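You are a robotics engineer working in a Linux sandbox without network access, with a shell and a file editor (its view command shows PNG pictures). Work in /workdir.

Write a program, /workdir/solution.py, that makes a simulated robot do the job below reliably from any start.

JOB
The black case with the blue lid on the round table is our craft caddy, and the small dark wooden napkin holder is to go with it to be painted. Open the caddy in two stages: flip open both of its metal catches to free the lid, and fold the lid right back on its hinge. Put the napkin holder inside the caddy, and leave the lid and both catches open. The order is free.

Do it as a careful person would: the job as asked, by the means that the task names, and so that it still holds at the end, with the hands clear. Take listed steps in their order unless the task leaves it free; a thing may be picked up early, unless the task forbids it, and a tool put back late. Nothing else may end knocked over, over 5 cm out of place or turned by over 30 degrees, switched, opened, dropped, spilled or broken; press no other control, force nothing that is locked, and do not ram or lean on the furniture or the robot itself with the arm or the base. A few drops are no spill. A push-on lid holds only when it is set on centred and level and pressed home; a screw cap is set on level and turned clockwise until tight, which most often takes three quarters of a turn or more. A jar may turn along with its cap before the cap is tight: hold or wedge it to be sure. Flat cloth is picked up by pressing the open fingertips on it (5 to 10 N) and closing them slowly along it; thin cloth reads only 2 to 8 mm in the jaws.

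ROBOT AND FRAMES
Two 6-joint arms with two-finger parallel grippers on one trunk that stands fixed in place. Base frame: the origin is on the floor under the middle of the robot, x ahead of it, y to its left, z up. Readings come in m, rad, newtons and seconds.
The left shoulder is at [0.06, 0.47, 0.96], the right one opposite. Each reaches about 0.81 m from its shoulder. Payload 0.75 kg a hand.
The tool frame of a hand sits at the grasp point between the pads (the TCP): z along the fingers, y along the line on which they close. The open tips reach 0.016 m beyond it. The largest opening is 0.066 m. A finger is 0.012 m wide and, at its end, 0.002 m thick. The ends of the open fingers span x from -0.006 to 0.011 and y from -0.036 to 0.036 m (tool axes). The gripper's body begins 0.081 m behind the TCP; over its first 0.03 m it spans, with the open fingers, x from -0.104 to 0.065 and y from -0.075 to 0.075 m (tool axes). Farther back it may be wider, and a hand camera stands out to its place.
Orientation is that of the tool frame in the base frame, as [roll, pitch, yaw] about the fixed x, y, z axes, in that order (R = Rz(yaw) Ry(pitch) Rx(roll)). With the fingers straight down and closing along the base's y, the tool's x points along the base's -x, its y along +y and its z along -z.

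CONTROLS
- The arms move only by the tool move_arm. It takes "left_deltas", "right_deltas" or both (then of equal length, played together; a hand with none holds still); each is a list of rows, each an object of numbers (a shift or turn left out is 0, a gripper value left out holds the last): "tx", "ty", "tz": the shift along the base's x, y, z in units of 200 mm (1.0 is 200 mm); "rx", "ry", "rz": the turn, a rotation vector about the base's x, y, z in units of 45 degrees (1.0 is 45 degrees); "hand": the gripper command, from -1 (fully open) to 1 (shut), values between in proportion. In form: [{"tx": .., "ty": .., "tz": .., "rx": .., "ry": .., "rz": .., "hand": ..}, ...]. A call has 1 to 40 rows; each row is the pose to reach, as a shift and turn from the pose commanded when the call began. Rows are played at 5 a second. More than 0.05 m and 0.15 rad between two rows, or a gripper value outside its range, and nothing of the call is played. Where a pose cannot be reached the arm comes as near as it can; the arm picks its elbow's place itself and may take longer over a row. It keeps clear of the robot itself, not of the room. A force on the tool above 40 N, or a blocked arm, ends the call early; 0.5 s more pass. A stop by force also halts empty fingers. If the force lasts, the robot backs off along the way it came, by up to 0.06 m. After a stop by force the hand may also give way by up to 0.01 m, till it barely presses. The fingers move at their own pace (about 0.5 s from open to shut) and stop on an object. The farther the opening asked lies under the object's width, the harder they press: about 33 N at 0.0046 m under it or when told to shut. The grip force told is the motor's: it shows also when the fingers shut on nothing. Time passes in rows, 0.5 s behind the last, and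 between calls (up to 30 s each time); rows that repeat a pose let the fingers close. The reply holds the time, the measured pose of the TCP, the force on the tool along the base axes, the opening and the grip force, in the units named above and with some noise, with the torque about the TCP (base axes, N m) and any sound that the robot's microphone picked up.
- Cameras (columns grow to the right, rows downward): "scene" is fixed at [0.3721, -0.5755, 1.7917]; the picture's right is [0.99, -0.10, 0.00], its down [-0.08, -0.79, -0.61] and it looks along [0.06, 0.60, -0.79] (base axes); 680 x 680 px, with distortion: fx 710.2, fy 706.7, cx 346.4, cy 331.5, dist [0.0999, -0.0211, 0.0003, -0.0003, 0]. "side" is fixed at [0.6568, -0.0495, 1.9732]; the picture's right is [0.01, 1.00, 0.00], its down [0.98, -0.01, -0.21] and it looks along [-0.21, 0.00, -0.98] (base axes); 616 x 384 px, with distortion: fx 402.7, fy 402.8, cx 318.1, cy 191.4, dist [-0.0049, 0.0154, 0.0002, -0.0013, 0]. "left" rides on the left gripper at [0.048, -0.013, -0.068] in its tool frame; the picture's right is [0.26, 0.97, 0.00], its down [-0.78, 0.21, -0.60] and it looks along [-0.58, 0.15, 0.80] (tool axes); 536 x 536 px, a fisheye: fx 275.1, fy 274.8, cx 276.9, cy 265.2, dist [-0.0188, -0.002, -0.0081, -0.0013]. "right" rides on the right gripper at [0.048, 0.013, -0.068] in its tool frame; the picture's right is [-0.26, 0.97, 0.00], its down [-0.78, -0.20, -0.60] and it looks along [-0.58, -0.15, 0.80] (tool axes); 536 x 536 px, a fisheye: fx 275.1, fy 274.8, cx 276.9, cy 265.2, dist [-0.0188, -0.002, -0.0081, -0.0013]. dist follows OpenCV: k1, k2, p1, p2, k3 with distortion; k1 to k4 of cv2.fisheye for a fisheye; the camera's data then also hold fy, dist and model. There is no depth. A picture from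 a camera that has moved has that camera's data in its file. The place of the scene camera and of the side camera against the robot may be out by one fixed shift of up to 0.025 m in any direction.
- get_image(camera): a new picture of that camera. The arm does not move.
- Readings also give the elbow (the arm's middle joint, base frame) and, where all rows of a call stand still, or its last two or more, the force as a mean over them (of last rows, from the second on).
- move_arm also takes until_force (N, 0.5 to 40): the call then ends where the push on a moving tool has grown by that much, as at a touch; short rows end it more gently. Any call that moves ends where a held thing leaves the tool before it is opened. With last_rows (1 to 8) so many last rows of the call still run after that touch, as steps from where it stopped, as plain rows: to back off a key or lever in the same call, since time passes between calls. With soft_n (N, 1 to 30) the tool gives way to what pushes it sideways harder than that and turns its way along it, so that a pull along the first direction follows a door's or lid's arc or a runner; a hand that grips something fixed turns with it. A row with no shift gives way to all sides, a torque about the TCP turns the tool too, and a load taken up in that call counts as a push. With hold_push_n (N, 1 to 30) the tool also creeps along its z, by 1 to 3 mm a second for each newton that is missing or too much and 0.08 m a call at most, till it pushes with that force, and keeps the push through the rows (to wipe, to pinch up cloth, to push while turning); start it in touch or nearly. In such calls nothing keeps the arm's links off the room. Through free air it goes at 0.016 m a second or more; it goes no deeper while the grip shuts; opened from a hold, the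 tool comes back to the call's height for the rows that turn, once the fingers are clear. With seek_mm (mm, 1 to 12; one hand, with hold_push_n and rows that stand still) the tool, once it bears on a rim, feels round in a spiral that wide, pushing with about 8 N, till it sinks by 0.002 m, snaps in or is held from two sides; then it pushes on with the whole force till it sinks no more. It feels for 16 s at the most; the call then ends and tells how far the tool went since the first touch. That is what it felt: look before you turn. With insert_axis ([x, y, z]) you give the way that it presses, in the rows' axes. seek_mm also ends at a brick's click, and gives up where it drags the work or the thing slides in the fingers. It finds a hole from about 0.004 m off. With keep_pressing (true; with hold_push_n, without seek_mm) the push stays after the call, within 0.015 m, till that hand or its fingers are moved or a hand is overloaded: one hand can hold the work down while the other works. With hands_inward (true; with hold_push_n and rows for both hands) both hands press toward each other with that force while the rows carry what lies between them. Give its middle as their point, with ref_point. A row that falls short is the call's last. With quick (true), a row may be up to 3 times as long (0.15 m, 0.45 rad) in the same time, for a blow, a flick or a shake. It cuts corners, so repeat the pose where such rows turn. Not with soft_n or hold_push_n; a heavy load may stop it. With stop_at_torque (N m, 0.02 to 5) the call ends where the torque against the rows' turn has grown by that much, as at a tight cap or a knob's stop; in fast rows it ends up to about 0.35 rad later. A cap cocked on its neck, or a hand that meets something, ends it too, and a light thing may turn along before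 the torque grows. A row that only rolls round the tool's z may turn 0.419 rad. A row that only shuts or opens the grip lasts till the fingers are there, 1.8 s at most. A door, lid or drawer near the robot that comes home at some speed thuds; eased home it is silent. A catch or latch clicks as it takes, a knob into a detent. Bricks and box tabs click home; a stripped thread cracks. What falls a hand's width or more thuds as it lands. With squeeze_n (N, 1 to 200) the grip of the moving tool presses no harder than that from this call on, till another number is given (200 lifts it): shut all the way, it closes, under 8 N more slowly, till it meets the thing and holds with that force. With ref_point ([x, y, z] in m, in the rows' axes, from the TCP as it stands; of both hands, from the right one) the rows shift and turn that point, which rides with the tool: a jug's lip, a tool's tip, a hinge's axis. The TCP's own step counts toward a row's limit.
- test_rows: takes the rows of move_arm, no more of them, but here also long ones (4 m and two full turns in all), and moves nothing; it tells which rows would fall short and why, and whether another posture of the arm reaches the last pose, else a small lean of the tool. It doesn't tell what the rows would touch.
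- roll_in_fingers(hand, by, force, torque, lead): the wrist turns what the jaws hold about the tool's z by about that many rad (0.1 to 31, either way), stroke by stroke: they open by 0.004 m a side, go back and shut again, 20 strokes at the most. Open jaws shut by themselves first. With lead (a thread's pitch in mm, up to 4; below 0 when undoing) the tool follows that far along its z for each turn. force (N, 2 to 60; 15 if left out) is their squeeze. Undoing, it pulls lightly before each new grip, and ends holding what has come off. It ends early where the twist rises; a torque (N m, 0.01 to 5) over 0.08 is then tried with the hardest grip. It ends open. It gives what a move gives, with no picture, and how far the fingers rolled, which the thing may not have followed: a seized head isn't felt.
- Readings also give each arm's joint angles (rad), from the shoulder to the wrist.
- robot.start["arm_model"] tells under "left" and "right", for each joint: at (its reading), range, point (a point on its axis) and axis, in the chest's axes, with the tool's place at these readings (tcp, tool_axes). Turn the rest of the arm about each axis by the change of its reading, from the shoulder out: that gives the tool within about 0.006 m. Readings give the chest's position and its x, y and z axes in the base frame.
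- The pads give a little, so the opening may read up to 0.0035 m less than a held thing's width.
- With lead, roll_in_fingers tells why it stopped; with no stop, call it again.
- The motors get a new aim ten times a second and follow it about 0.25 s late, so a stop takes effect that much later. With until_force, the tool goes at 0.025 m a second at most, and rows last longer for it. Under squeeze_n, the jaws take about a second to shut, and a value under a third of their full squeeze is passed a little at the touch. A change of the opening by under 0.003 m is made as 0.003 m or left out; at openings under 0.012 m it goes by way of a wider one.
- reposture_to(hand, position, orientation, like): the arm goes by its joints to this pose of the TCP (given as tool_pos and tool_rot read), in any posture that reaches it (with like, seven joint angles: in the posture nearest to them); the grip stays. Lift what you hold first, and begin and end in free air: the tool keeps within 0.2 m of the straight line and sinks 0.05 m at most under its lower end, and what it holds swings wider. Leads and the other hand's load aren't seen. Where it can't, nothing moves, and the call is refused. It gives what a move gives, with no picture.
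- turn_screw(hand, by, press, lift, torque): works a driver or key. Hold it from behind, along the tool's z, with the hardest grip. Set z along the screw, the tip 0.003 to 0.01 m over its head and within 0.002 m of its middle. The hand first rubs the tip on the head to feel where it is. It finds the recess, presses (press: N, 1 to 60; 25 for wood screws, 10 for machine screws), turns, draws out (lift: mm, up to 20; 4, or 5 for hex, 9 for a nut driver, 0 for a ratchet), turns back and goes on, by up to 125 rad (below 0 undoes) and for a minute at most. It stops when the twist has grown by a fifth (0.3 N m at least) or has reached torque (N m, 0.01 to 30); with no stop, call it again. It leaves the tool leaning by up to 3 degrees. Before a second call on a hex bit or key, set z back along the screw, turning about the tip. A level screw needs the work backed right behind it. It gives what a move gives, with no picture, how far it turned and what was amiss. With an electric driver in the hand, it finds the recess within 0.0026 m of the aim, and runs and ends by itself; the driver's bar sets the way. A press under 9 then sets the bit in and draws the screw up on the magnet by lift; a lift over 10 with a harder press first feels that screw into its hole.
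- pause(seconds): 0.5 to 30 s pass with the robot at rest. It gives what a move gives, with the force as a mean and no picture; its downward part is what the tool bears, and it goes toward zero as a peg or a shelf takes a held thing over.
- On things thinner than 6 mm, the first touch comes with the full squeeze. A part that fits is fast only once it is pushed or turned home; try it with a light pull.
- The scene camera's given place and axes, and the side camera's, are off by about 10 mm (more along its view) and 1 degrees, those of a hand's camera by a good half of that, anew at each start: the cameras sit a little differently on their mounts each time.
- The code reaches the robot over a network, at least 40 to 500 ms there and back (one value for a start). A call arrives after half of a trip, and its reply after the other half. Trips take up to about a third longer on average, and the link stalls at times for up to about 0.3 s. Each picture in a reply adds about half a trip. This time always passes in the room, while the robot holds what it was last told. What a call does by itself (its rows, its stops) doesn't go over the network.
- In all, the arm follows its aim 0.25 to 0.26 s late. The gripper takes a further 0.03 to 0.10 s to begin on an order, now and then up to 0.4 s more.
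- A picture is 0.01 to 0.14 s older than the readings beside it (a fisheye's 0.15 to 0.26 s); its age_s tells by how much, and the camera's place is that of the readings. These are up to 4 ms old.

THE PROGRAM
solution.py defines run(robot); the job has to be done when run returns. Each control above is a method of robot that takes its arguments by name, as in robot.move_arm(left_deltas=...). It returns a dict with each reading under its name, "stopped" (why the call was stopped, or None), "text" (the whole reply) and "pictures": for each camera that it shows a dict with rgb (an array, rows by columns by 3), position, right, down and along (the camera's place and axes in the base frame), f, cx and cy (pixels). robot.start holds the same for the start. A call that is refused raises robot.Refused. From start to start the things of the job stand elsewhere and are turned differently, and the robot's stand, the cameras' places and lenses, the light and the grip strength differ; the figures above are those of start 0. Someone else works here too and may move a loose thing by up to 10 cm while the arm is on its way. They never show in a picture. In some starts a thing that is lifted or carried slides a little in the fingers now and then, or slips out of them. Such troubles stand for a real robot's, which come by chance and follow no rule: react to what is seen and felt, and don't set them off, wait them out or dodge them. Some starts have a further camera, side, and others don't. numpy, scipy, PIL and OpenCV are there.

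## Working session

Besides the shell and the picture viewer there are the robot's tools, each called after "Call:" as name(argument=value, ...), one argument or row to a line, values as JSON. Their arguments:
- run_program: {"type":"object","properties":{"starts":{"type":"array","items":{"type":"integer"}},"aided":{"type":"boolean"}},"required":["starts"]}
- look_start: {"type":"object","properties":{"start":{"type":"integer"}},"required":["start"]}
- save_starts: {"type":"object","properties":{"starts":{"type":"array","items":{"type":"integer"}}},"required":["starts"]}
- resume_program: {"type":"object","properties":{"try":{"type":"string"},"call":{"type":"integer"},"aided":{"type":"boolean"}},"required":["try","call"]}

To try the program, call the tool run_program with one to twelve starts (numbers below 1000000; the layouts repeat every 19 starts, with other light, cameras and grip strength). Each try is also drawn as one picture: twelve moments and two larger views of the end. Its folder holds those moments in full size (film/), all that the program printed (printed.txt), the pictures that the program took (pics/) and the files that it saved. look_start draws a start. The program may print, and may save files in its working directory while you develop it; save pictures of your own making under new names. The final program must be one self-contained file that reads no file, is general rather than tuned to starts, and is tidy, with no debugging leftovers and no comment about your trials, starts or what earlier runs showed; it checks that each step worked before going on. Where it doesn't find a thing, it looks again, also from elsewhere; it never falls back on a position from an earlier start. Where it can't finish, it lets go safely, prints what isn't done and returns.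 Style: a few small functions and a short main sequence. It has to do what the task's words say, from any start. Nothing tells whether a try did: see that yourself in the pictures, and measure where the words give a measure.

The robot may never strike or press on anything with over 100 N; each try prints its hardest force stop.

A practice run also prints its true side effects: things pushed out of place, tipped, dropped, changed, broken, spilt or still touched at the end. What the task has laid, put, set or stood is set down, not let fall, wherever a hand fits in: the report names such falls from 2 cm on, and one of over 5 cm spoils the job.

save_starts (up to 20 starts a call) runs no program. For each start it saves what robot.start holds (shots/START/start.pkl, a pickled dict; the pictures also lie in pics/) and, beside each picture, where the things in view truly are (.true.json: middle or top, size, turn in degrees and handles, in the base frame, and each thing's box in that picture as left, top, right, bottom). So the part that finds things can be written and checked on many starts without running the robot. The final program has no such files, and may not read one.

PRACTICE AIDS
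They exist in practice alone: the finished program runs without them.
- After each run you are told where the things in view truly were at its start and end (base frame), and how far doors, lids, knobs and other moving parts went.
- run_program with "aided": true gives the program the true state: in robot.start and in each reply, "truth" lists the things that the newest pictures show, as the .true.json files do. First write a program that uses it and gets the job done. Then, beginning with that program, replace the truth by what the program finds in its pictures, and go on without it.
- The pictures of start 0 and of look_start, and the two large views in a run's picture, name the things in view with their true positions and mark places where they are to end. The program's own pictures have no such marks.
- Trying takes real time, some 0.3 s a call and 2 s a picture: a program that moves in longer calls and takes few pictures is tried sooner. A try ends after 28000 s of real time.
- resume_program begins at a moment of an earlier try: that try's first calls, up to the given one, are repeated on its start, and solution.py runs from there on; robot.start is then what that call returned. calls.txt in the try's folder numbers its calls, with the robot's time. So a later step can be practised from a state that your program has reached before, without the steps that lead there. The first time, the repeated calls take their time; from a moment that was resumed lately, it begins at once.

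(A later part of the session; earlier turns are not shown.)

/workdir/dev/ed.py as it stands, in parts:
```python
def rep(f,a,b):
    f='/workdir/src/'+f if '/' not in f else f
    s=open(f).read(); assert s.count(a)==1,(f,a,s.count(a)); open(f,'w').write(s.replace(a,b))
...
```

```bash
cd /workdir && cat src/4_arm.py src/5_job.py
```

```text
# ---------------------------------------------------------------- an arm

def sag(q, way):
    """How far the soft joints come to rest from their aim, by weight and by friction against the way they came."""
    lift, forearm = np.radians([q[1], q[1] + q[2]])
    out = UPPER_ARM * np.sin(lift) + FOREARM * np.sin(forearm)
    weight = np.array([0, 2.3 * out - 0.45, 1.1 * np.sin(forearm)**2, 0, -0.45, 0])
    return weight - way * np.array([0.25, 0.6 + out, 0.6, 0.15, 0.1, 0.15])


class Arm:
    """Moves the true hand, which lies a little off the readings: by offset (base axes) and twist (its own)."""

    def __init__(self, robot, side):
        self.robot, self.side, self.reply = robot, side, robot.start
        self.aim = self.goal = self.reading()
        self.opening, self.load = WIDE, None
        self.offset, self.twist = np.zeros(3), np.eye(4)
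        self.way, self.bias = np.zeros(6), np.zeros(6)
        self.eye = self.find_eye(Picture(robot.start["pictures"][side]))

    def find_eye(self, picture):
        """The tool's pose in the frame of its camera, from where that sees the open fingers."""
        fingers, tool = finger_shape(self.width()), self.reading()
        moves = shift(grid(*[np.arange(-0.012, 0.013, 0.0015)] * 2, np.arange(-0.024, 0.025, 0.002)) @ picture.pose[:3, :3].T)
        tool = picture.search("dark", fingers, tool, moves, 4)
        tool, _ = picture.fit("dark", fingers, tool, [0.005] * 3 + [0.01] * 3, picture.pose, (8, 5, 3, 3))
        return inv(picture.pose) @ tool

    def reading(self):
        return pose(self.reply[self.side + "_tool_pos"], Rotation.from_euler("xyz", self.reply[self.side + "_tool_rot"]))

    def width(self):
        return self.reply[self.side + "_width"]

    def tool(self):
        return shift(self.offset) @ self.reading() @ self.twist

    def correct(self, tool):
        """Take note that the tool truly is at this pose."""
        self.offset = (tool - self.reading())[:3, 3]
        self.twist = inv(shift(self.offset) @ self.reading()) @ tool

    def picture(self):
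        picture = Picture(self.robot.get_image(camera=self.side)["pictures"][self.side])
        picture.pose = self.tool() @ inv(self.eye)
        carried = [] if self.load is None else placed(self.load, HOLDER)
        picture.cover = placed(self.eye, finger_shape(self.width()) + carried, IGNORED)
        return picture

    def in_reach(self, T):
        """T, leaned about the fingertips toward the shoulder if the arm is too short for it."""
        wrist = apply(T, -WRIST * UP) - SHOULDER[self.side]
        over = norm(wrist) - 0.598
        if over <= 0:
            return T
        axis = np.cross(T[:3, 2], wrist / norm(wrist))
        return spin(axis / norm(axis), min(12, np.degrees(over / WRIST / norm(axis))), apply(T, TIP)) @ T

    def play(self, aims, openings):
        """Send the aims as they are; returns why the robot stopped, if it did."""
        for i in range(0, len(aims), 40):
            rows = [dict(zip(("tx", "ty", "tz", "rx", "ry", "rz", "hand"), map(float, [
                *(T - self.aim)[:3, 3] / 0.2, *rotvec(T @ inv(self.aim)) / (np.pi / 4), 1 - 2 * opening / WIDE])))
                for T, opening in zip(aims[i:i + 40], openings[i:i + 40])]
            self.reply = self.robot.move_arm(**{self.side + "_deltas": rows})
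            self.aim, self.opening = aims[i + len(rows) - 1], openings[i + len(rows) - 1]
            if self.reply["stopped"]:
                self.aim = self.goal = self.reading()
                return self.reply["stopped"]
        return None

    def aims_for(self, goals):
        """Aims that bring the soft arm through the goals, given as readings."""
        aims, before = [self.aim], joints(self.side, self.goal)[0]
        for q in joints(self.side, np.array(goals))[0]:
            self.way, before = np.clip(self.way + (q - before) / 0.3, -1, 1), q
            aim = q - sag(q, self.way) - self.bias
            aim[2] = max(aim[2], 9)
            aims += between(aims[-1], links(self.side, aim)[1], 0.048, 0.145)
        return aims[1:] + aims[-1:]

    def move(self, path, opening=None, step=0.03):
        """Follow the path. Joint friction can trip the force stop, so go on as long as there is progress."""
        goals = [self.goal]
        for T in path:
            goals += between(goals[-1], shift(-self.offset) @ T @ inv(self.twist), step, 0.12)
        goals, left = [self.in_reach(T) for T in goals[1:]], np.inf
        opening = self.opening if opening is None else opening
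        while True:
            aims = self.aims_for(goals)
            stopped = self.play(aims, [opening] * len(aims))
            if self.load is not None and self.width() < EMPTY:
                self.load, self.goal = None, self.reading()
                raise Setback("the napkin holder slipped out of the fingers")
            if not stopped:
                self.goal = goals[-1]
                return
            goals = goals[np.argmin([norm((T - self.goal)[:3] * [0.1, 0.1, 0.1, 1]) for T in goals]):]
            if len(goals) >= left:
                raise Setback(f"the {self.side} arm is blocked")
            left = len(goals)

    def settle(self, path, opening=None, step=0.03, within=0.002):
        """Follow the path through free air, and learn the joints' errors till the hand rests on its end."""
        for _ in range(4):
            self.move(path, opening, step)
            error = joints(self.side, self.reading())[0] - joints(self.side, self.goal)[0]
            self.bias = np.clip(self.bias + 0.7 * np.clip(error, -1.5, 1.5), -2.5, 2.5)
            if norm(apply(self.reading(), TIP) - apply(self.goal, TIP)) < within:
                return
            path = path[-1:]

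    def travel(self, goal, blocks, opening=None):
        """Go to the goal by a way that is clear of the blocks."""
        hand = hand_points(max(self.opening, opening or 0), 0)
        if self.load is not None:
            hand = np.vstack([hand, *(s.points for s in placed(self.load, HOLDER))])
        way = route(self.side, self.tool(), goal, blocks, hand)
        if opening is not None and opening != self.opening:
            self.move(way[:4], step=0.042)
            way = way[4:]
        self.settle(way, opening, 0.042, 0.008)

    def grip(self, opening, rows=1):
        """Work the fingers while the arm holds still."""
        openings = [*np.linspace(self.opening, opening, rows + 1)[1:], opening, opening]
        self.play([self.aim] * len(openings), openings)


EMPTY = 0.0015


# ---------------------------------------------------------------- what is known of the table

class Table:
    """The things on the table as they were last seen, and the arms that work on them."""

    def __init__(self, robot):
        self.robot = robot
        self.arms = {side: Arm(robot, side) for side in SHOULDER}
        self.cameras = {}
        self.caddy = self.home = self.holder = None
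        self.catches, self.lid = dict.fromkeys(CATCHES, 0.0), 0.0
        self.stowed = False

    def shape(self):
        return caddy_shape(self.catches, self.lid)

    def blocks(self, clutter=0.04):
        return obstacles(self.caddy, self.catches, self.lid, self.holder, 0.2 if self.caddy is None else clutter)

    def park(self, side):
        arm, goal = self.arms[side], links(side, PARKED)[1]
        if norm((arm.reading() - goal)[:3, 3]) > 0.05:
            arm.travel(goal, self.blocks(), WIDE if arm.load is None else None)

    def bring(self, side, goal, opening=None, clutter=0.04):
        """Get the other arm out of the way and bring this one to the goal."""
        self.park(OTHER[side])
        self.arms[side].travel(goal, self.blocks(clutter), opening)
        return self.arms[side]

    def fixed_picture(self, name):
        picture = Picture(self.robot.get_image(camera=name)["pictures"][name])
        picture.pose = self.cameras.get(name, picture.pose)
        return picture

    def overlook(self, point):
        """Bring the empty hand that does it most easily to where it looks down on the point."""
        plans = [plan_view(side, arm.eye, point, self.blocks()) for side, arm in self.arms.items() if arm.load is None]
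        plan = min(plans, key=lambda p: p.cost)
        return self.bring(plan.side, plan.path[0], WIDE)

    def views(self, points):
        """Pictures of the table, each with how far off a thing may seem in it: from fixed cameras, then from the hands."""
        for name in self.cameras:
            yield self.fixed_picture(name), ON_TABLE
        for point in points:
            yield self.overlook(point).picture(), SEEN_FROM_HAND

    def survey(self):
        """Find the caddy, and set the fixed cameras right by it and by a hand's view of it."""
        seen = {}
        for name in set(self.robot.start["pictures"]) - set(SHOULDER):
            picture = self.fixed_picture(name)
            T, match = find_caddy(picture)
            if match > 0.5:
                seen[name] = (T, picture.pose)
        seen = dict(sorted(seen.items()))
        found = [T for T, _ in seen.values()]
        for y in (-0.2, 0.1):
            if not found:
                T, match = find_caddy(self.overlook(np.array([0.55, y, TABLE + LID_TOP])).picture())
                found = [T] * (match > 0.4)
        if not found:
            raise Setback("the caddy is not to be seen")
        self.caddy = level(found[0])
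        arm = self.overlook(apply(self.caddy, LID_TOP * UP))
        self.register(arm, 0.056)
        error = arm.offset * [1, 1, 0]
        arm.offset = arm.offset - error
        self.caddy = self.home = shift(-error) @ self.caddy
        self.cameras = {name: self.caddy @ inv(T) @ camera for name, (T, camera) in seen.items()
                        if norm(rotvec(T @ inv(self.caddy))) < 0.3}

    def register(self, arm, reach=0.016):
        """Learn from the hand's view of the caddy where the hand truly is. Returns the picture."""
        picture, tool = arm.picture(), arm.tool()
        T = picture.search("blue", self.shape(), self.caddy, slides(reach, 0.008), 8)
        T, match = picture.fit("blue", self.shape(), T, [0.05] * 3 + [0.012] * 3, tool)
        if match > 0.3:
            arm.correct(self.caddy @ inv(T) @ tool)
            picture.pose = arm.tool() @ inv(arm.eye)
        return picture

    def track(self, touched):
        """See where the caddy stands now. A move that isn't the robot's own is taken as its new place."""
        for picture, slack in self.views([apply(self.caddy, RIM * UP)]):
            T = picture.search("blue", self.shape(), self.caddy, slides(0.112, 0.008, (-12, -6, 0, 6, 12), self.caddy[:3, 3]), 5)
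            T, match = max((picture.fit("blue", self.shape(), guess, slack, reaches=(12, 8, 5, 4, 3)) for guess in (self.caddy, T)),
                           key=lambda f: f[1])
            if match > 0.35:
                moved = level(T) @ inv(self.caddy)
                if not touched and norm((level(T) - self.caddy)[:3, 3]) > 0.02:
                    self.home = moved @ self.home
                self.caddy = level(T)
                return picture
        raise Setback("the caddy is not to be seen")

    def read_catch(self, arm, u):
        """See from the hand how much of the lid the hook still covers."""
        angles = (FREED, 12.0, 6.0, 0.0)
        self.catches[u] = FREED
        picture = self.register(arm)
        shapes = [caddy_shape({**self.catches, u: a}, 0) for a in angles]
        points = grid(u + np.linspace(-0.012, 0.012, 7), np.linspace(-0.135, -0.078, 39), (0.15, 0.165, 0.183))
        self.catches[u] = angles[picture.likeliest(self.caddy, shapes, points)]

    def read_lid(self):
        angles = (0.0, 35.0, 70.0, LID_OPEN)
        points = apply(lid_turn(angles), grid(np.linspace(-0.18, 0.18, 19), np.linspace(-0.09, 0.09, 10), [0.15])).reshape(-1, 3)
        picture, _ = next(self.views([apply(self.caddy, RIM * UP)]))
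        self.lid = angles[picture.likeliest(self.caddy, [caddy_shape(self.catches, a) for a in angles], points)]

    def spot_holder(self, picture, slack):
        picture.cover = picture.cover + placed(inv(picture.pose) @ self.caddy, self.shape(), IGNORED)
        return find_holder(picture, self.caddy, slack)

    def find_holder(self):
        near = [] if self.holder is None else [self.holder[:3, 3]]
        for picture, slack in self.views(near + list(grid((0.52,), (0.28, 0.05, -0.4), [TABLE]))):
            T, match = self.spot_holder(picture, slack)
            if match > 0.55:
                self.holder = level(T)
                return
        raise Setback("the napkin holder is not to be seen")


SEEN_FROM_HAND = (0.04, 0.04, 0.2, 0.03, 0.03, 0.008)


# ---------------------------------------------------------------- the steps

def slide_caddy(table, target):
    """Pinch the carrying handle and slide the shut caddy to the target."""
    plan = plan_slide(table.caddy, target)
    arm = table.bring(plan.side, plan.path[0], WIDE)
    table.register(arm)
    arm.settle(plan.path[1:2], 0.05)
    arm.move(plan.path[2:3], step=0.012)
    arm.grip(0)
    if arm.width() > 0.012:
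        arm.move(shift(-0.003 * UP) @ plan.path[3:4], step=0.008)
    arm.grip(0.05)
    arm.move(plan.path[4:])
    table.track(touched=True)


def make_reachable(table, cost_at, centre, radii):
    """Slide the caddy to a place round centre if that makes the coming work much easier."""
    strayed = norm((table.caddy - centre)[:3, 3]) > max(radii) + 0.008
    here = np.inf if strayed else cost_at(table.caddy)
    if here < 7:
        return
    ways = [(s - table.caddy[:3, 3]) * [1, 1, 0] for s in SHOULDER.values()]
    ways = [w / norm(w) for w in ways + [-U]]
    places = [centre[:3, 3] + r * w for r in radii for w in ways] + [centre[:3, 3]]
    options = [(here - 2, None)]
    for p in places:
        target = shift(p - table.caddy[:3, 3]) @ table.caddy
        nearest = apply(target, BODY[0].points)[:, 0].min()
        cost = (norm(p - table.home[:3, 3]) / 0.04)**2 + excess(nearest, 0.27, 0.225) + cost_at(target)
        if cost < min(options[-1][0], IMPOSSIBLE):
            cost += plan_slide(table.caddy, target).cost
            options += [(cost, target)] * (cost < options[-1][0])
    if options[-1][1] is not None and options[-1][0] < IMPOSSIBLE:
        slide_caddy(table, options[-1][1])


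def feasible(plan, what):
    if plan.cost >= IMPOSSIBLE:
        raise Setback(f"{what} is out of reach")
    return plan


def release_catch(table, u, attempt):
    """Press the shut fingertips on the lid behind the hook and spread them: one holds the caddy, one pushes the hook."""
    plan = feasible(plan_release(table.caddy, table.catches, u, table.holder), "a catch")
    arm = table.bring(plan.side, plan.path[0], WIDE)
    table.register(arm)
    above, near, on_lid = shift(0.002 * (attempt % 3) * table.caddy[:3, 1]) @ plan.path
    arm.settle([near], 0)
    arm.move([shift(-min(0.02 + 0.005 * attempt, 0.032) * UP) @ on_lid], step=0.01)
    arm.grip(0.055, rows=7)
    arm.move([near, above])
    arm.grip(WIDE)
    table.track(touched=True)
    table.read_catch(arm, u)


def fold_catch(table, u):
    """Push the freed catch down till the fingertip rests on it at its stop."""
    plan = feasible(plan_fold(table.caddy, table.catches, u, table.holder), "a catch")
    arm = table.bring(plan.side, plan.path[0], WIDE)
    table.register(arm)
    arm.settle(plan.path[1:2], 0)
    arm.move(plan.path[2:-2], step=0.012)
    held_up = (arm.tool() - plan.path[-3])[2, 3]
    arm.settle(plan.path[-2:], within=0.01)
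    arm.grip(WIDE)
    table.track(touched=True)
    table.read_catch(arm, u)
    if table.catches[u] >= FREE and 0.005 < held_up < 0.021:
        table.catches[u] = CATCH_OPEN


def catch_cost(table, caddy):
    """How hard the catches that aren't open yet would be with the caddy standing there."""
    return max(max(plan_release(caddy, table.catches, u, table.holder).cost if a < FREE else 0,
                   plan_fold(caddy, table.catches, u, table.holder).cost)
               for u, a in table.catches.items() if a < CATCH_OPEN) * 1.5


FREE, FREED = 10, 22.0


def open_catches(table, attempt):
    while min(table.catches.values()) < CATCH_OPEN:
        table.track(touched=False)
        make_reachable(table, lambda caddy: catch_cost(table, caddy), table.caddy, (0.025, 0.045, 0.065, 0.09))
        u = max((u for u, a in table.catches.items() if a < CATCH_OPEN), key=lambda u: apply(table.caddy, u * U)[0])
        if table.catches[u] < FREE:
            release_catch(table, u, attempt)
            if table.catches[u] < FREE:
                raise Setback("a catch stays shut")
        fold_catch(table, u)
        if table.catches[u] < CATCH_OPEN:
            raise Setback("a catch isn't right open")


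def plan_lid(caddy, catches, holder, sides):
    """The easier way to swing the lid: (plan, whether it is by the handle)."""
    return min((plan_lip(caddy, catches, holder, sides), False), (plan_handle(caddy, catches, holder, sides), True),
               key=lambda p: p[0].cost)


def lid_costs(table, caddy):
    """How hard the rest is with the holder left standing till the lid is open, and with it taken first."""
    busy = [side for side, arm in table.arms.items() if arm.load is not None]
    if busy:
        return plan_lid(caddy, table.catches, None, [OTHER[busy[0]]])[0].cost, np.inf
    late = plan_lid(caddy, table.catches, table.holder, SHOULDER)[0].cost
    late += min(pick_costs(side, caddy, table.catches, LID_OPEN, table.holder).min() for side in SHOULDER)
    if late < 4:
        return late, np.inf
    early, side = min((pick_costs(side, caddy, table.catches, 0.0, table.holder).min(), side) for side in SHOULDER)
    return late, 3 + early + plan_lid(caddy, table.catches, None, [OTHER[side]])[0].cost


def swing_by_lip(arm, path):
    arm.settle(path[1:2], 0)
    arm.move(path[2:], step=0.012)


def swing_by_handle(arm, path):
    arm.settle(path[1:2], 0.05)
    arm.move(path[2:3], step=0.012)
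    arm.grip(0)
    if arm.width() > 0.012:
        arm.move(path[3:-1], step=0.012)
    arm.grip(0.05)
    arm.move(path[-1:] if arm.goal is not None else path[:1])


def open_lid(table, attempt):
    table.track(touched=False)
    if not any(arm.load is not None for arm in table.arms.values()):
        table.find_holder()
    make_reachable(table, lambda caddy: min(lid_costs(table, caddy)), table.home, (0.024,))
    late, early = lid_costs(table, table.caddy)
    if early < late:
        pick_holder(table)
    free = [side for side, arm in table.arms.items() if arm.load is None]
    plan, by_handle = plan_lid(table.caddy, table.catches, table.holder, free)
    arm = table.bring(feasible(plan, "the lid").side, plan.path[0], WIDE)
    table.register(arm)
    (swing_by_handle if by_handle else swing_by_lip)(arm, plan.path)
    table.lid = LID_OPEN
    table.park(arm.side)
    table.read_lid()
    table.track(touched=True)
    if table.lid != LID_OPEN:
        raise Setback("the lid isn't right back")


def pick_holder(table):
    """Look at the holder from close by, and take it by one of its plates."""
    cost, side, grip = plan_pick(table.caddy, table.catches, table.lid, table.holder)
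    if cost >= IMPOSSIBLE:
        raise Setback("the napkin holder is out of reach")
    arm = table.bring(side, pick_paths(table.holder)[grip, 0], WIDE, clutter=0)
    T, match = table.spot_holder(arm.picture(), SEEN_FROM_HAND)
    if match < 0.4:
        raise Setback("the napkin holder is not where it was")
    T = T @ spin(UP, 180.0 * (T[:3, 0] @ table.holder[:3, 0] < 0))
    if norm((T - table.holder)[:3, 3]) > 0.03 or T[:3, 0] @ table.holder[:3, 0] < 0.96:
        table.holder = level(T)
        raise Setback("the napkin holder has been moved")
    path = pick_paths(T)[grip]
    arm.settle(path[1:2], AJAR, within=0.003)
    arm.move(path[2:3], step=0.015)
    arm.grip(0)
    if not EMPTY < arm.width() < 0.012:
        arm.grip(AJAR)
        arm.move(path[1::-1])
        raise Setback("the fingers missed the napkin holder")
    arm.load, arm.grip_index, table.holder = inv(plate_grips()[grip]), grip, None
    arm.move(path[3:], step=0.02)


def hand_over(table, giver, grip, stand):
    """Hold the holder out at stand, let the other hand take it with that grip, and draw back."""
    taker = table.arms[OTHER[giver.side]]
    given, taken, before = stand @ inv(giver.load), stand @ plate_grips()[grip], stand @ plate_grips(0.07)[grip]
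    table.bring(giver.side, given, clutter=0).settle([given], within=0.003)
    taker.travel(before, table.blocks(0) + [(given, (-0.105, -0.06, -0.25), (0.065, 0.06, -0.06)),
                                            (stand, (-0.05, -0.025, 0), (0.05, 0.025, 0.075))], AJAR)
    taker.settle([before], within=0.003)
    taker.move([taken], step=0.015)
    taker.grip(0)
    if not EMPTY < taker.width() < 0.012:
        taker.grip(AJAR)
        taker.move([before])
        raise Setback("the other hand missed the napkin holder")
    giver.load, taker.load, taker.grip_index = None, inv(plate_grips()[grip]), grip
    giver.grip(AJAR)
    giver.move([given @ shift(-0.07 * UP)], step=0.02)


def set_down(table, arm):
    """Lower the holder into the caddy till the floor bears it, and let go."""
    plan = feasible(plan_place(arm.side, table.caddy, inv(arm.load), table.blocks(0)), "the inside of the caddy")
    table.bring(arm.side, plan.path[0], clutter=0)
    table.register(arm)
    arm.settle([plan.path[0], shift(0.03 * UP) @ plan.path[2]], step=0.02, within=0.003)
    for depth in (0.008, 0.016, 0.024, 0.032):
        arm.move([shift(-depth * UP) @ plan.path[2]], step=0.01)
        if (arm.reading() - arm.goal)[2, 3] > 0.006:
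            break
    arm.move([shift(-0.003 * UP) @ arm.tool()])
    arm.load, table.stowed = None, True
    arm.grip(0.03, rows=2)
    arm.move(plan.path[1::-1], step=0.02)


def stow_holder(table, attempt):
    def carrier():
        return next((arm for arm in table.arms.values() if arm.load is not None), None)

    table.track(touched=False)
    if carrier() is None:
        table.find_holder()
        pick_holder(table)
    arm = carrier()
    _, grip, stand = plan_delivery(arm.side, table.caddy, table.catches, np.arange(len(GRIPS)) == arm.grip_index)[arm.grip_index]
    if grip is not None:
        hand_over(table, arm, grip, stand)
    set_down(table, carrier())


def persist(step, table, attempts):
    for attempt in range(attempts):
        try:
            return step(table, attempt)
        except Setback as setback:
            print(f"Setback: {setback}.")
    raise Setback(f"{step.__name__} failed")


def run(robot):
    table = Table(robot)
    try:
        persist(lambda t, a: t.survey(), table, 2)
        persist(lambda t, a: t.find_holder(), table, 2)
        persist(open_catches, table, 6)
        persist(open_lid, table, 4)
        persist(stow_holder, table, 5)
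    except Setback as setback:
        print(f"Not done: {setback}.")
    for side in SHOULDER:
        table.park(side)
```

```bash
cd /workdir && cat dev/wrap.py dev/lg.sh dev/mk.sh dev/ed.py dev/mont.py dev/lay.py dev/p1.py; ls runs/015_start0 | head -50
```

```text
# ======== DEV WRAPPER
import builtins, time, pickle, traceback, functools
np.set_printoptions(precision=1, suppress=True, linewidth=200)
_S = {'n': 0, 'truth': {}, 'table': None, 'calls': 0}
def log(*a):
    with open('log.txt', 'a') as f: builtins.print(*a, file=f)
def print(*a):
    builtins.print(*a); log('PRINT', *a)
def _note(r):
    _S['calls'] += 1
    for x in r.get('truth') or []: _S['truth'][x['name']] = x
def _state():
    T = _S['truth']
    if not T: return ''
    return 'TRUE ' + ' '.join(f"{T[k]['now']:.0f}" for k in sorted(T) if 'tool box' in k and 'now' in T[k]) + ''.join(
        f" {k[:3]}{T[k].get('centre')}{T[k].get('yaw', T[k].get('turn', ''))}/{T[k].get('tilt')}" for k in ('tool box', 'napkin holder') if k in T)
def _p(T):
    return 'None' if T is None else f"({T[0,3]:.3f},{T[1,3]:.3f},{np.degrees(np.arctan2(T[1,0],T[0,0])):.0f})"
class _Robot:
    def __init__(s, r): s.r = r; s.start = r.start; _note(r.start)
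    def __getattr__(s, k):
        def call(**kw):
            r = getattr(s.r, k)(**kw); _note(r)
            if k != 'get_image':
                for l in r['text'].split('\n'):
                    if not l.startswith(('time', 'left', 'right', 'chest', 'stops so')): log('     >', l[:200])
            return r
        return call
def _wrap(owner, name, after):
    f = owner[name] if isinstance(owner, dict) else getattr(owner, name)
    @functools.wraps(f)
    def g(*a, **k):
        r = f(*a, **k); after(r, *a, **k); return r
    if isinstance(owner, dict): owner[name] = g
    else: setattr(owner, name, g)
def _before(name):
    f = globals()[name]
    @functools.wraps(f)
    def g(*a, **k):
        log(f"== {name} #{_S['calls']-1}", *[x for x in a if isinstance(x, (int, float))]); return f(*a, **k)
    globals()[name] = g
def _played(r, arm, aims, op):
    t = _S['table']; tip = '' if t is None or t.caddy is None else (1000 * apply(inv(t.caddy) @ arm.tool(), TIP)).round().astype(int)
    log(f"  .{arm.side[0]} #{_S['calls']-1} n{len(aims)} tip{tip} F{np.round(arm.reply[arm.side + '_ft_force']).astype(int)} w{1000*arm.width():.1f} d{joints(arm.side, arm.reading())[1]:.3f}", r or '')
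_wrap(Arm, 'play', _played)
_wrap(Arm, 'move', lambda r, arm, *a, **k: log('    ~err', (1000 * (arm.reading() - arm.goal)[:3, 3]).round().astype(int), arm.bias))
_wrap(Arm, 'find_eye', lambda r, arm, p: log('  eye', arm.side, 1000 * (r - inv(p.pose) @ arm.reading())[:3, 3]))
def _fitted(r, pic, channel, shape, T, slack, *a, **k): _S['fit'] = (pic, channel, shape, r)
_wrap(Picture, 'fit', _fitted)
def _overlay(tag, pic, channel, shape, T):
    im = np.ascontiguousarray(np.asarray(pic.lens['rgb'])[..., ::-1])
    X, N, off, ok = pic.offsets(channel, placed(inv(pic.pose) @ T, shape), 3)
    for y, x, o, good in zip(*pic.pixels(X), off, ok):
        cv2.circle(im, (int(round(x)), int(round(y))), 1, (0, 255, 0) if good and abs(o) < 1.3 else (0, 255, 255) if good else (0, 0, 255), -1)
    cv2.imwrite(f"ov{_S['calls']-1:03d}_{tag}.jpg", im)
def _registered(pic, t, arm, *a):
    log(f"  register {arm.side[0]} #{_S['calls']-1} m{_S['fit'][3][1]:.2f} off{1000*arm.offset} tw{np.degrees(rotvec(arm.twist))}")
    _overlay('reg', pic, 'blue', t.shape(), t.caddy)
_wrap(Table, 'register', _registered)
_wrap(Table, 'track', lambda r, t, **k: log(f"  track m{_S['fit'][3][1]:.2f}", _p(t.caddy), f'away {1000*norm((t.caddy-t.home)[:3,3]):.0f}', _state()))
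_wrap(Table, 'read_catch', lambda r, t, *a: log('  catches', list(t.catches.values()), _state()))
_wrap(Table, 'read_lid', lambda r, t: log('  lid', t.lid, _state()))
def _spotted(r, t, pic, slack):
    log(f"  holder m{r[1]:.2f}", _p(r[0]), '' if r[0] is None else f'z{r[0][2,3]:.3f}', _state())
    if r[0] is not None: _overlay('hold', pic, 'dark', HOLDER, r[0])
_wrap(Table, 'spot_holder', _spotted)
_wrap(Table, '__init__', lambda r, t, *a: _S.update(table=t))
def _feasible(r, plan, what):
    t = _S['table']; log(f'  plan {what} {plan.side} cost {plan.cost:.1f} z', np.array2string((inv(t.caddy) @ plan.path[2])[:3, 2], precision=2), f'd{joints(plan.side, plan.path)[1].max():.3f}')
_wrap(globals(), 'feasible', _feasible)
_wrap(globals(), 'plan_pick', lambda r, *a: log('  pick', r, None if r[2] is None else GRIPS[r[2]]))
for _n in 'slide_caddy release_catch fold_catch open_lid swing_by_lip swing_by_handle pick_holder hand_over set_down'.split(): _before(_n)
def _routed(way, side, start, goal, blocks, hand):
    g = np.minimum(distance(apply(way, hand), blocks).min(-1), arm_gap(side, way, blocks))
    log(f'  route {side[0]} legs {len(way)//10} gap min {1000*g.min():.0f} ends {1000*g[0]:.0f} {1000*g[-1]:.0f}')
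_wrap(globals(), 'route', _routed)
_SAG = []
def _sagged(r, arm, *a, **k):
    import inspect
    _SAG.append((arm.side, inspect.stack()[2].function, joints(arm.side, arm.aim)[0], joints(arm.side, arm.reading())[0], joints(arm.side, arm.goal)[0], arm.way.copy(), arm.bias.copy(), arm.load is not None))
    pickle.dump(_SAG, open('sag.pkl', 'wb'))
_wrap(Arm, 'move', _sagged)
def _gripped(r, arm, opening, **k):
    if opening == 0 and _S['table'].lid > 0:
        for c in ('left', 'right', 'scene'):
            cv2.imwrite(f"ov{_S['calls']-1:03d}_grip_{c}.jpg", arm.robot.get_image(camera=c)['pictures'][c]['rgb'][..., ::-1])
        log('  gripped', f'{1000*arm.width():.1f}', _state())
_wrap(Arm, 'grip', _gripped)
_run = run
def run(robot):
    t0 = time.process_time()
    try: _run(_Robot(robot))
    except Exception: log(traceback.format_exc()); raise
    finally: log('END', _state(), f'cpu {time.process_time()-t0:.0f}s')
#!/bin/bash
# lg.sh folder [all]
if [ "$2" = all ]; then cat $1/log.txt; elif [ "$2" = mid ]; then grep -v "~err" $1/log.txt; else grep -vE "^ +(~err|\.[lr] .*[0-9] ?$|eye)" $1/log.txt; fi | sed -E 's/ +/ /g' | cut -c1-170
#!/bin/bash
cd /workdir; cat src/[0-9]*.py > solution.py; [ "$1" = final ] || cat dev/wrap.py >> solution.py; python -c "import solution"
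def rep(f,a,b):
    f='/workdir/src/'+f if '/' not in f else f
    s=open(f).read(); assert s.count(a)==1,(f,a,s.count(a)); open(f,'w').write(s.replace(a,b))
def cut(f,a,b,new):
    f='/workdir/src/'+f if '/' not in f else f
    s=open(f).read(); assert s.count(a)==1,(f,a,s.count(a)); i=s.index(a); j=s.index(b,i+1) if b else len(s); open(f,'w').write(s[:i]+new+s[j:])
import sys
from PIL import Image, ImageDraw
out,cols,size=sys.argv[1],int(sys.argv[2]),int(sys.argv[3]); fs=sys.argv[4:]
rows=(len(fs)+cols-1)//cols
W=Image.new('RGB',(cols*size,rows*size))
for i,f in enumerate(fs):
    im=Image.open(f).convert('RGB'); k=size/max(im.size); im=im.resize((int(im.width*k),int(im.height*k)),Image.BICUBIC)
    ImageDraw.Draw(im).text((3,3),'/'.join(f.split('/')[-3::2]),fill='yellow'); W.paste(im,(size*(i%cols),size*(i//cols)))
W.save(out)
import numpy as np
LAY={0:((.515,-.152,-15),(.511,.102,-57)),1:((.527,-.061,-9),(.563,.248,-100)),2:((.496,-.01,-159),(.516,.269,-104)),3:((.637,-.144,-12),(.549,.182,-88)),4:((.528,-.177,-30),(.506,.264,-47)),5:((.519,.055,-176),(.48,.302,37)),6:((.649,-.195,-41),(.544,.286,60)),7:((.619,-.299,-170),(.569,.132,-155)),8:((.641,-.141,-115),(.617,.196,-10)),9:((.505,-.287,166),(.528,.26,-69)),10:((.558,-.055,2),(.529,.391,-44)),11:((.522,-.105,-136),(.541,.234,-49)),12:((.5,-.016,-101),(.484,.289,15)),13:((.539,.019,-56),(.569,.329,118)),14:((.492,.087,7),(.573,.325,-168)),15:((.638,-.226,-87),(.423,.143,110)),16:((.494,-.163,-178),(.548,.33,4)),17:((.589,.017,-172),(.491,.253,178)),18:((.612,-.103,-138),(.475,.3,103))}
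def load(*names):
    import glob
    g={}; exec(''.join(open(f).read() for f in sorted(glob.glob('/workdir/src/[0-9]*.py'))),g); return g
from lay import *; globals().update(load()); import time
from multiprocessing import Pool
P=lambda t:shift([t[0],t[1],TABLE])@spin(UP,float(t[2]))
def show(r,c):
    cost,side,path=r; q,d=joints(side,path); z=(inv(c)@path[2])[:3,2]
    return f"{cost:5.1f}{side[0]} d{d.max():.3f}"
def one(s):
    b,h=LAY[s]; c,h=P(b),P(h); t=time.time(); shut={u:0 for u in CATCHES}; op={u:95 for u in CATCHES}; S=tuple(SHOULDER)
    o=[f'{s:2}','REL',*[show(plan_release(c,shut,u,h),c) for u in CATCHES],'FOLD',*[f'{r[0]:5.1f}{r[1][0]}' for r in [plan_fold(c,op,u,h) for u in CATCHES]],'LIP',show(plan_lip(c,op,h,S),c),'HND',show(plan_handle(c,op,h,S),c),f'{time.time()-t:.1f}s']
    t=time.time(); cost,side,g=plan_pick(c,op,105.,h); t=time.time()-t; o+=[f'PICK {cost:5.1f} {t:.1f}s']
    if side:
        _,j,st=plan_delivery(side,c,op,np.arange(len(GRIPS))==g)[g]; o+=[side[0],GRIPS[g].astype(int)]
        if j is not None:o+=[GRIPS[j].astype(int),st[:3,3].round(2)]
    return ' '.join(map(str,o))
print('\n'.join(Pool(4).map(one,LAY)))
calls.txt
film
film.png
log.txt
ov005_reg.jpg
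ov006_hold.jpg
ov009_reg.jpg
ov017_reg.jpg
ov019_reg.jpg
ov028_reg.jpg
ov031_reg.jpg
ov041_reg.jpg
ov043_reg.jpg
ov049_reg.jpg
ov051_hold.jpg
ov053_reg.jpg
ov062_hold.jpg
ov065_hold.jpg
ov068_hold.jpg
ov074_grip_left.jpg
ov075_grip_right.jpg
ov076_grip_scene.jpg
ov087_grip_left.jpg
ov088_grip_right.jpg
ov089_grip_scene.jpg
ov098_reg.jpg
pics
printed.txt
sag.pkl
solution.py
```

```bash
cd /workdir/dev && python - <<'E'
from ed import *
rep('5_job.py',"            options += [(cost, target)] * (cost < options[-1][0])\n","            if cost < options[-1][0]:\n                options.append((cost, target))\n")
rep('5_job.py',"found = [T] * (match > 0.4)","found = [T] if match > 0.4 else []")
E
cd /workdir && dev/mk.sh && python dev/mont.py view/g.png 3 500 runs/015_start0/ov07[456]_grip* runs/015_start0/ov08[789]_grip*
```

```text
(no output)
```

View /workdir/view/g.png

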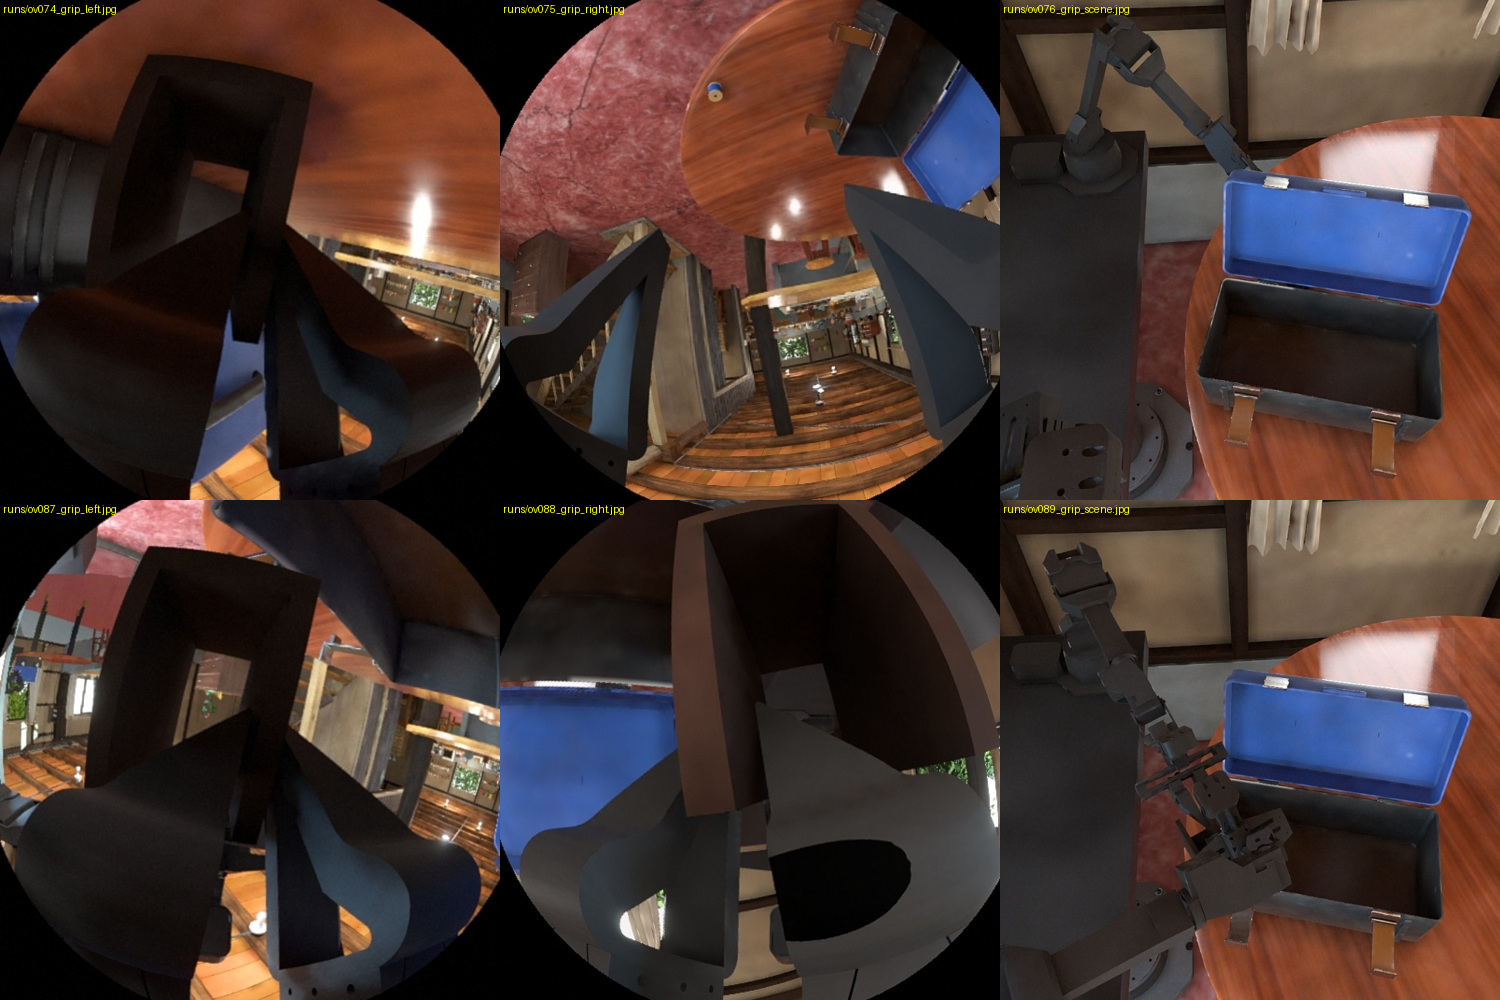

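Call:
run_program(
  starts=[7,9,3,2,14,18],
  aided=true,
)

```text
start 7: the program ran to its end; ended at 186 s after 100 calls; force stops 8, the hardest at 45 N; side effects: none; picture: runs/016_start7/film.png
truly, at the start (base frame, m): left catch of the tool box middle [0.711, -0.17, 0.987], turned to -0.0 degrees (shut 0.0, open 95.0); right catch of the tool box middle [0.49, -0.208, 0.987], turned to -0.0 degrees (shut 0.0, open 95.0); tool box lid middle [0.619, -0.298, 0.997], turned to -0.0 degrees (shut 0.0, open 105.0); napkin holder middle [0.569, 0.132, 0.867], turned -155.0 degrees; tool box middle [0.619, -0.299, 0.891], turned -170.0 degrees; table window left curtain middle [0.603, 0.616, 1.288], slid to 0.0 (shut 0.0, open 0.2)
truly, at the end (base frame, m): left catch of the tool box middle [0.672, -0.14, 0.93], turned to 95.0 degrees (shut 0.0, open 95.0); right catch of the tool box middle [0.455, -0.217, 0.987], turned to -0.0 degrees (shut 0.0, open 95.0); tool box lid middle [0.578, -0.314, 0.997], turned to -0.0 degrees (shut 0.0, open 105.0); napkin holder middle [0.569, 0.132, 0.867], turned -155.0 degrees; tool box middle [0.578, -0.315, 0.891], turned -174.0 degrees; table window left curtain middle [0.603, 0.616, 1.288], slid to 0.0 (shut 0.0, open 0.2)
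truly, parts that move: left catch of the tool box turns from 0 (shut) to 95 (open) degrees: -0 at the start, -0 to 95 on the way, 95 at the end; right catch of the tool box turns from 0 (shut) to 95 (open) degrees: -0 at the start, -0 to -0 on the way, -0 at the end; tool box lid turns from 0 (shut) to 105 (open) degrees: -0 at the start, -0 to -0 on the way, -0 at the end; table window left curtain slides from 0 (shut) to 200 (open) mm: 0 at the start, 0 to 0 on the way, 0 at the end
Setback: a catch stays shut.
Setback: a catch isn't right open.
Setback: the right arm is blocked.
Setback: the right arm is blocked.
Setback: the right arm is blocked.
Setback: the right arm is blocked.
Not done: open_catches failed.

start 9: the program ran to its end; ended at 152 s after 92 calls; force stops 10, the hardest at 50 N; side effects: tool box was pushed out of place; picture: runs/016_start9/film.png
truly, at the start (base frame, m): left catch of the tool box middle [0.641, -0.207, 0.987], turned to 0.0 degrees (shut 0.0, open 95.0); right catch of the tool box middle [0.424, -0.151, 0.987], turned to 0.0 degrees (shut 0.0, open 95.0); tool box lid middle [0.505, -0.286, 0.997], turned to -0.0 degrees (shut 0.0, open 105.0); napkin holder middle [0.528, 0.26, 0.867], turned -69.0 degrees; tool box middle [0.505, -0.287, 0.891], turned 166.0 degrees; blue reel of thread middle [0.546, -0.5, 0.85], turned 90.0 degrees; table window left curtain middle [0.603, 0.716, 1.288], slid to 0.0 (shut 0.0, open 0.2)
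truly, at the end (base frame, m): left catch of the tool box middle [0.607, -0.189, 0.93], turned to 95.0 degrees (shut 0.0, open 95.0); right catch of the tool box middle [0.378, -0.17, 0.987], turned to 0.0 degrees (shut 0.0, open 95.0); tool box lid middle [0.45, -0.31, 0.997], turned to -0.0 degrees (shut 0.0, open 105.0); napkin holder middle [0.528, 0.26, 0.867], turned -69.0 degrees; tool box middle [0.45, -0.311, 0.891], turned 162.0 degrees; table window left curtain middle [0.603, 0.716, 1.288], slid to 0.0 (shut 0.0, open 0.2)
truly, parts that move: left catch of the tool box turns from 0 (shut) to 95 (open) degrees: 0 at the start, 0 to 95 on the way, 95 at the end; right catch of the tool box turns from 0 (shut) to 95 (open) degrees: 0 at the start, 0 to 0 on the way, 0 at the end; tool box lid turns from 0 (shut) to 105 (open) degrees: -0 at the start, -0 to -0 on the way, -0 at the end; table window left curtain slides from 0 (shut) to 200 (open) mm: 0 at the start, 0 to 0 on the way, 0 at the end
Setback: a catch isn't right open.
Setback: the right arm is blocked.
Setback: the right arm is blocked.
Setback: the right arm is blocked.
Setback: the right arm is blocked.
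Setback: the right arm is blocked.
Not done: open_catches failed.

start 3: the program ran to its end; ended at 140 s after 93 calls; force stops 0; side effects: tool box was pushed out of place; picture: runs/016_start3/film.png
truly, at the start (base frame, m): left catch of the tool box middle [0.504, -0.229, 0.987], turned to -0.0 degrees (shut 0.0, open 95.0); right catch of the tool box middle [0.723, -0.277, 0.987], turned to -0.0 degrees (shut 0.0, open 95.0); tool box lid middle [0.637, -0.145, 0.997], turned to -0.0 degrees (shut 0.0, open 105.0); napkin holder middle [0.549, 0.182, 0.867], turned -88.0 degrees; tool box middle [0.637, -0.144, 0.891], turned -12.0 degrees
truly, at the end (base frame, m): left catch of the tool box middle [0.453, -0.27, 0.987], turned to -0.0 degrees (shut 0.0, open 95.0); right catch of the tool box middle [0.673, -0.312, 0.987], turned to -0.0 degrees (shut 0.0, open 95.0); tool box lid middle [0.583, -0.182, 0.997], turned to -0.0 degrees (shut 0.0, open 105.0); napkin holder middle [0.549, 0.182, 0.867], turned -88.0 degrees; tool box middle [0.584, -0.181, 0.891], turned -11.0 degrees
truly, parts that move: left catch of the tool box turns from 0 (shut) to 95 (open) degrees: -0 at the start, -0 to -0 on the way, -0 at the end; right catch of the tool box turns from 0 (shut) to 95 (open) degrees: -0 at the start, -0 to -0 on the way, -0 at the end; tool box lid turns from 0 (shut) to 105 (open) degrees: -0 at the start, -0 to -0 on the way, -0 at the end
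Setback: a catch stays shut.
Setback: a catch stays shut.
Setback: a catch stays shut.
Setback: a catch stays shut.
Setback: a catch stays shut.
Setback: a catch stays shut.
Not done: open_catches failed.

start 2: the program ran to its end; ended at 170 s after 87 calls; force stops 0; side effects: none; picture: runs/016_start2/film.png
truly, at the start (base frame, m): left catch of the tool box middle [0.562, 0.134, 0.987], turned to -0.0 degrees (shut 0.0, open 95.0); right catch of the tool box middle [0.352, 0.055, 0.987], turned to -0.0 degrees (shut 0.0, open 95.0); tool box lid middle [0.496, -0.009, 0.997], turned to -0.0 degrees (shut 0.0, open 105.0); napkin holder middle [0.516, 0.269, 0.867], turned -104.0 degrees; tool box middle [0.496, -0.01, 0.891], turned -159.0 degrees; blue reel of thread middle [0.5, -0.378, 0.85], turned 90.0 degrees
truly, at the end (base frame, m): left catch of the tool box middle [0.56, 0.137, 0.987], turned to -0.0 degrees (shut 0.0, open 95.0); right catch of the tool box middle [0.351, 0.056, 0.987], turned to -0.0 degrees (shut 0.0, open 95.0); tool box lid middle [0.496, -0.007, 0.997], turned to -0.0 degrees (shut 0.0, open 105.0); napkin holder middle [0.516, 0.269, 0.867], turned -104.0 degrees; tool box middle [0.496, -0.008, 0.891], turned -159.0 degrees
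truly, parts that move: left catch of the tool box turns from 0 (shut) to 95 (open) degrees: -0 at the start, -0 to -0 on the way, -0 at the end; right catch of the tool box turns from 0 (shut) to 95 (open) degrees: -0 at the start, -0 to -0 on the way, -0 at the end; tool box lid turns from 0 (shut) to 105 (open) degrees: -0 at the start, -0 to -0 on the way, -0 at the end
Setback: a catch stays shut.
Setback: a catch stays shut.
Setback: a catch stays shut.
Setback: a catch stays shut.
Setback: a catch stays shut.
Setback: a catch stays shut.
Not done: open_catches failed.

start 14: the program ran to its end; ended at 186 s after 106 calls; force stops 0; side effects: none; picture: runs/016_start14/film.png
truly, at the start (base frame, m): left catch of the tool box middle [0.395, -0.038, 0.987], turned to -0.0 degrees (shut 0.0, open 95.0); right catch of the tool box middle [0.617, -0.01, 0.987], turned to -0.0 degrees (shut 0.0, open 95.0); tool box lid middle [0.492, 0.086, 0.997], turned to -0.0 degrees (shut 0.0, open 105.0); napkin holder middle [0.573, 0.325, 0.867], turned -168.0 degrees; tool box middle [0.492, 0.087, 0.891], turned 7.0 degrees; blue reel of thread middle [0.5, -0.369, 0.85], turned 90.0 degrees
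truly, at the end (base frame, m): left catch of the tool box middle [0.34, -0.023, 0.987], turned to -0.0 degrees (shut 0.0, open 95.0); right catch of the tool box middle [0.564, -0.011, 0.987], turned to 3.0 degrees (shut 0.0, open 95.0); tool box lid middle [0.444, 0.094, 0.997], turned to -0.0 degrees (shut 0.0, open 105.0); napkin holder middle [0.573, 0.325, 0.867], turned -168.0 degrees; tool box middle [0.444, 0.095, 0.891], turned 4.0 degrees
truly, parts that move: left catch of the tool box turns from 0 (shut) to 95 (open) degrees: -0 at the start, -0 to -0 on the way, -0 at the end; right catch of the tool box turns from 0 (shut) to 95 (open) degrees: -0 at the start, -0 to 3 on the way, 3 at the end; tool box lid turns from 0 (shut) to 105 (open) degrees: -0 at the start, -0 to -0 on the way, -0 at the end
Setback: a catch is out of reach.
Setback: a catch stays shut.
Setback: a catch stays shut.
Setback: a catch stays shut.
Setback: a catch stays shut.
Setback: a catch stays shut.
Not done: open_catches failed.

start 18: the program ran to its end; ended at 173 s after 93 calls; force stops 0; side effects: tool box was pushed out of place; picture: runs/016_start18/film.png
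truly, at the start (base frame, m): left catch of the tool box middle [0.621, 0.055, 0.987], turned to -0.0 degrees (shut 0.0, open 95.0); right catch of the tool box middle [0.454, -0.095, 0.987], turned to -0.0 degrees (shut 0.0, open 95.0); tool box lid middle [0.611, -0.102, 0.997], turned to -0.0 degrees (shut 0.0, open 105.0); napkin holder middle [0.475, 0.3, 0.867], turned 103.0 degrees; tool box middle [0.612, -0.103, 0.891], turned -138.0 degrees; blue reel of thread middle [0.5, -0.429, 0.85], turned 90.0 degrees
truly, at the end (base frame, m): left catch of the tool box middle [0.551, 0.009, 0.987], turned to 0.0 degrees (shut 0.0, open 95.0); right catch of the tool box middle [0.384, -0.14, 0.987], turned to -0.0 degrees (shut 0.0, open 95.0); tool box lid middle [0.542, -0.148, 0.997], turned to -0.0 degrees (shut 0.0, open 105.0); napkin holder middle [0.475, 0.3, 0.867], turned 103.0 degrees; tool box middle [0.542, -0.149, 0.891], turned -138.0 degrees
truly, parts that move: left catch of the tool box turns from 0 (shut) to 95 (open) degrees: -0 at the start, -0 to -0 on the way, 0 at the end; right catch of the tool box turns from 0 (shut) to 95 (open) degrees: -0 at the start, -0 to -0 on the way, -0 at the end; tool box lid turns from 0 (shut) to 105 (open) degrees: -0 at the start, -0 to -0 on the way, -0 at the end
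Setback: a catch stays shut.
Setback: a catch stays shut.
Setback: a catch stays shut.
Setback: a catch stays shut.
Setback: a catch stays shut.
Setback: a catch stays shut.
Not done: open_catches failed.
```

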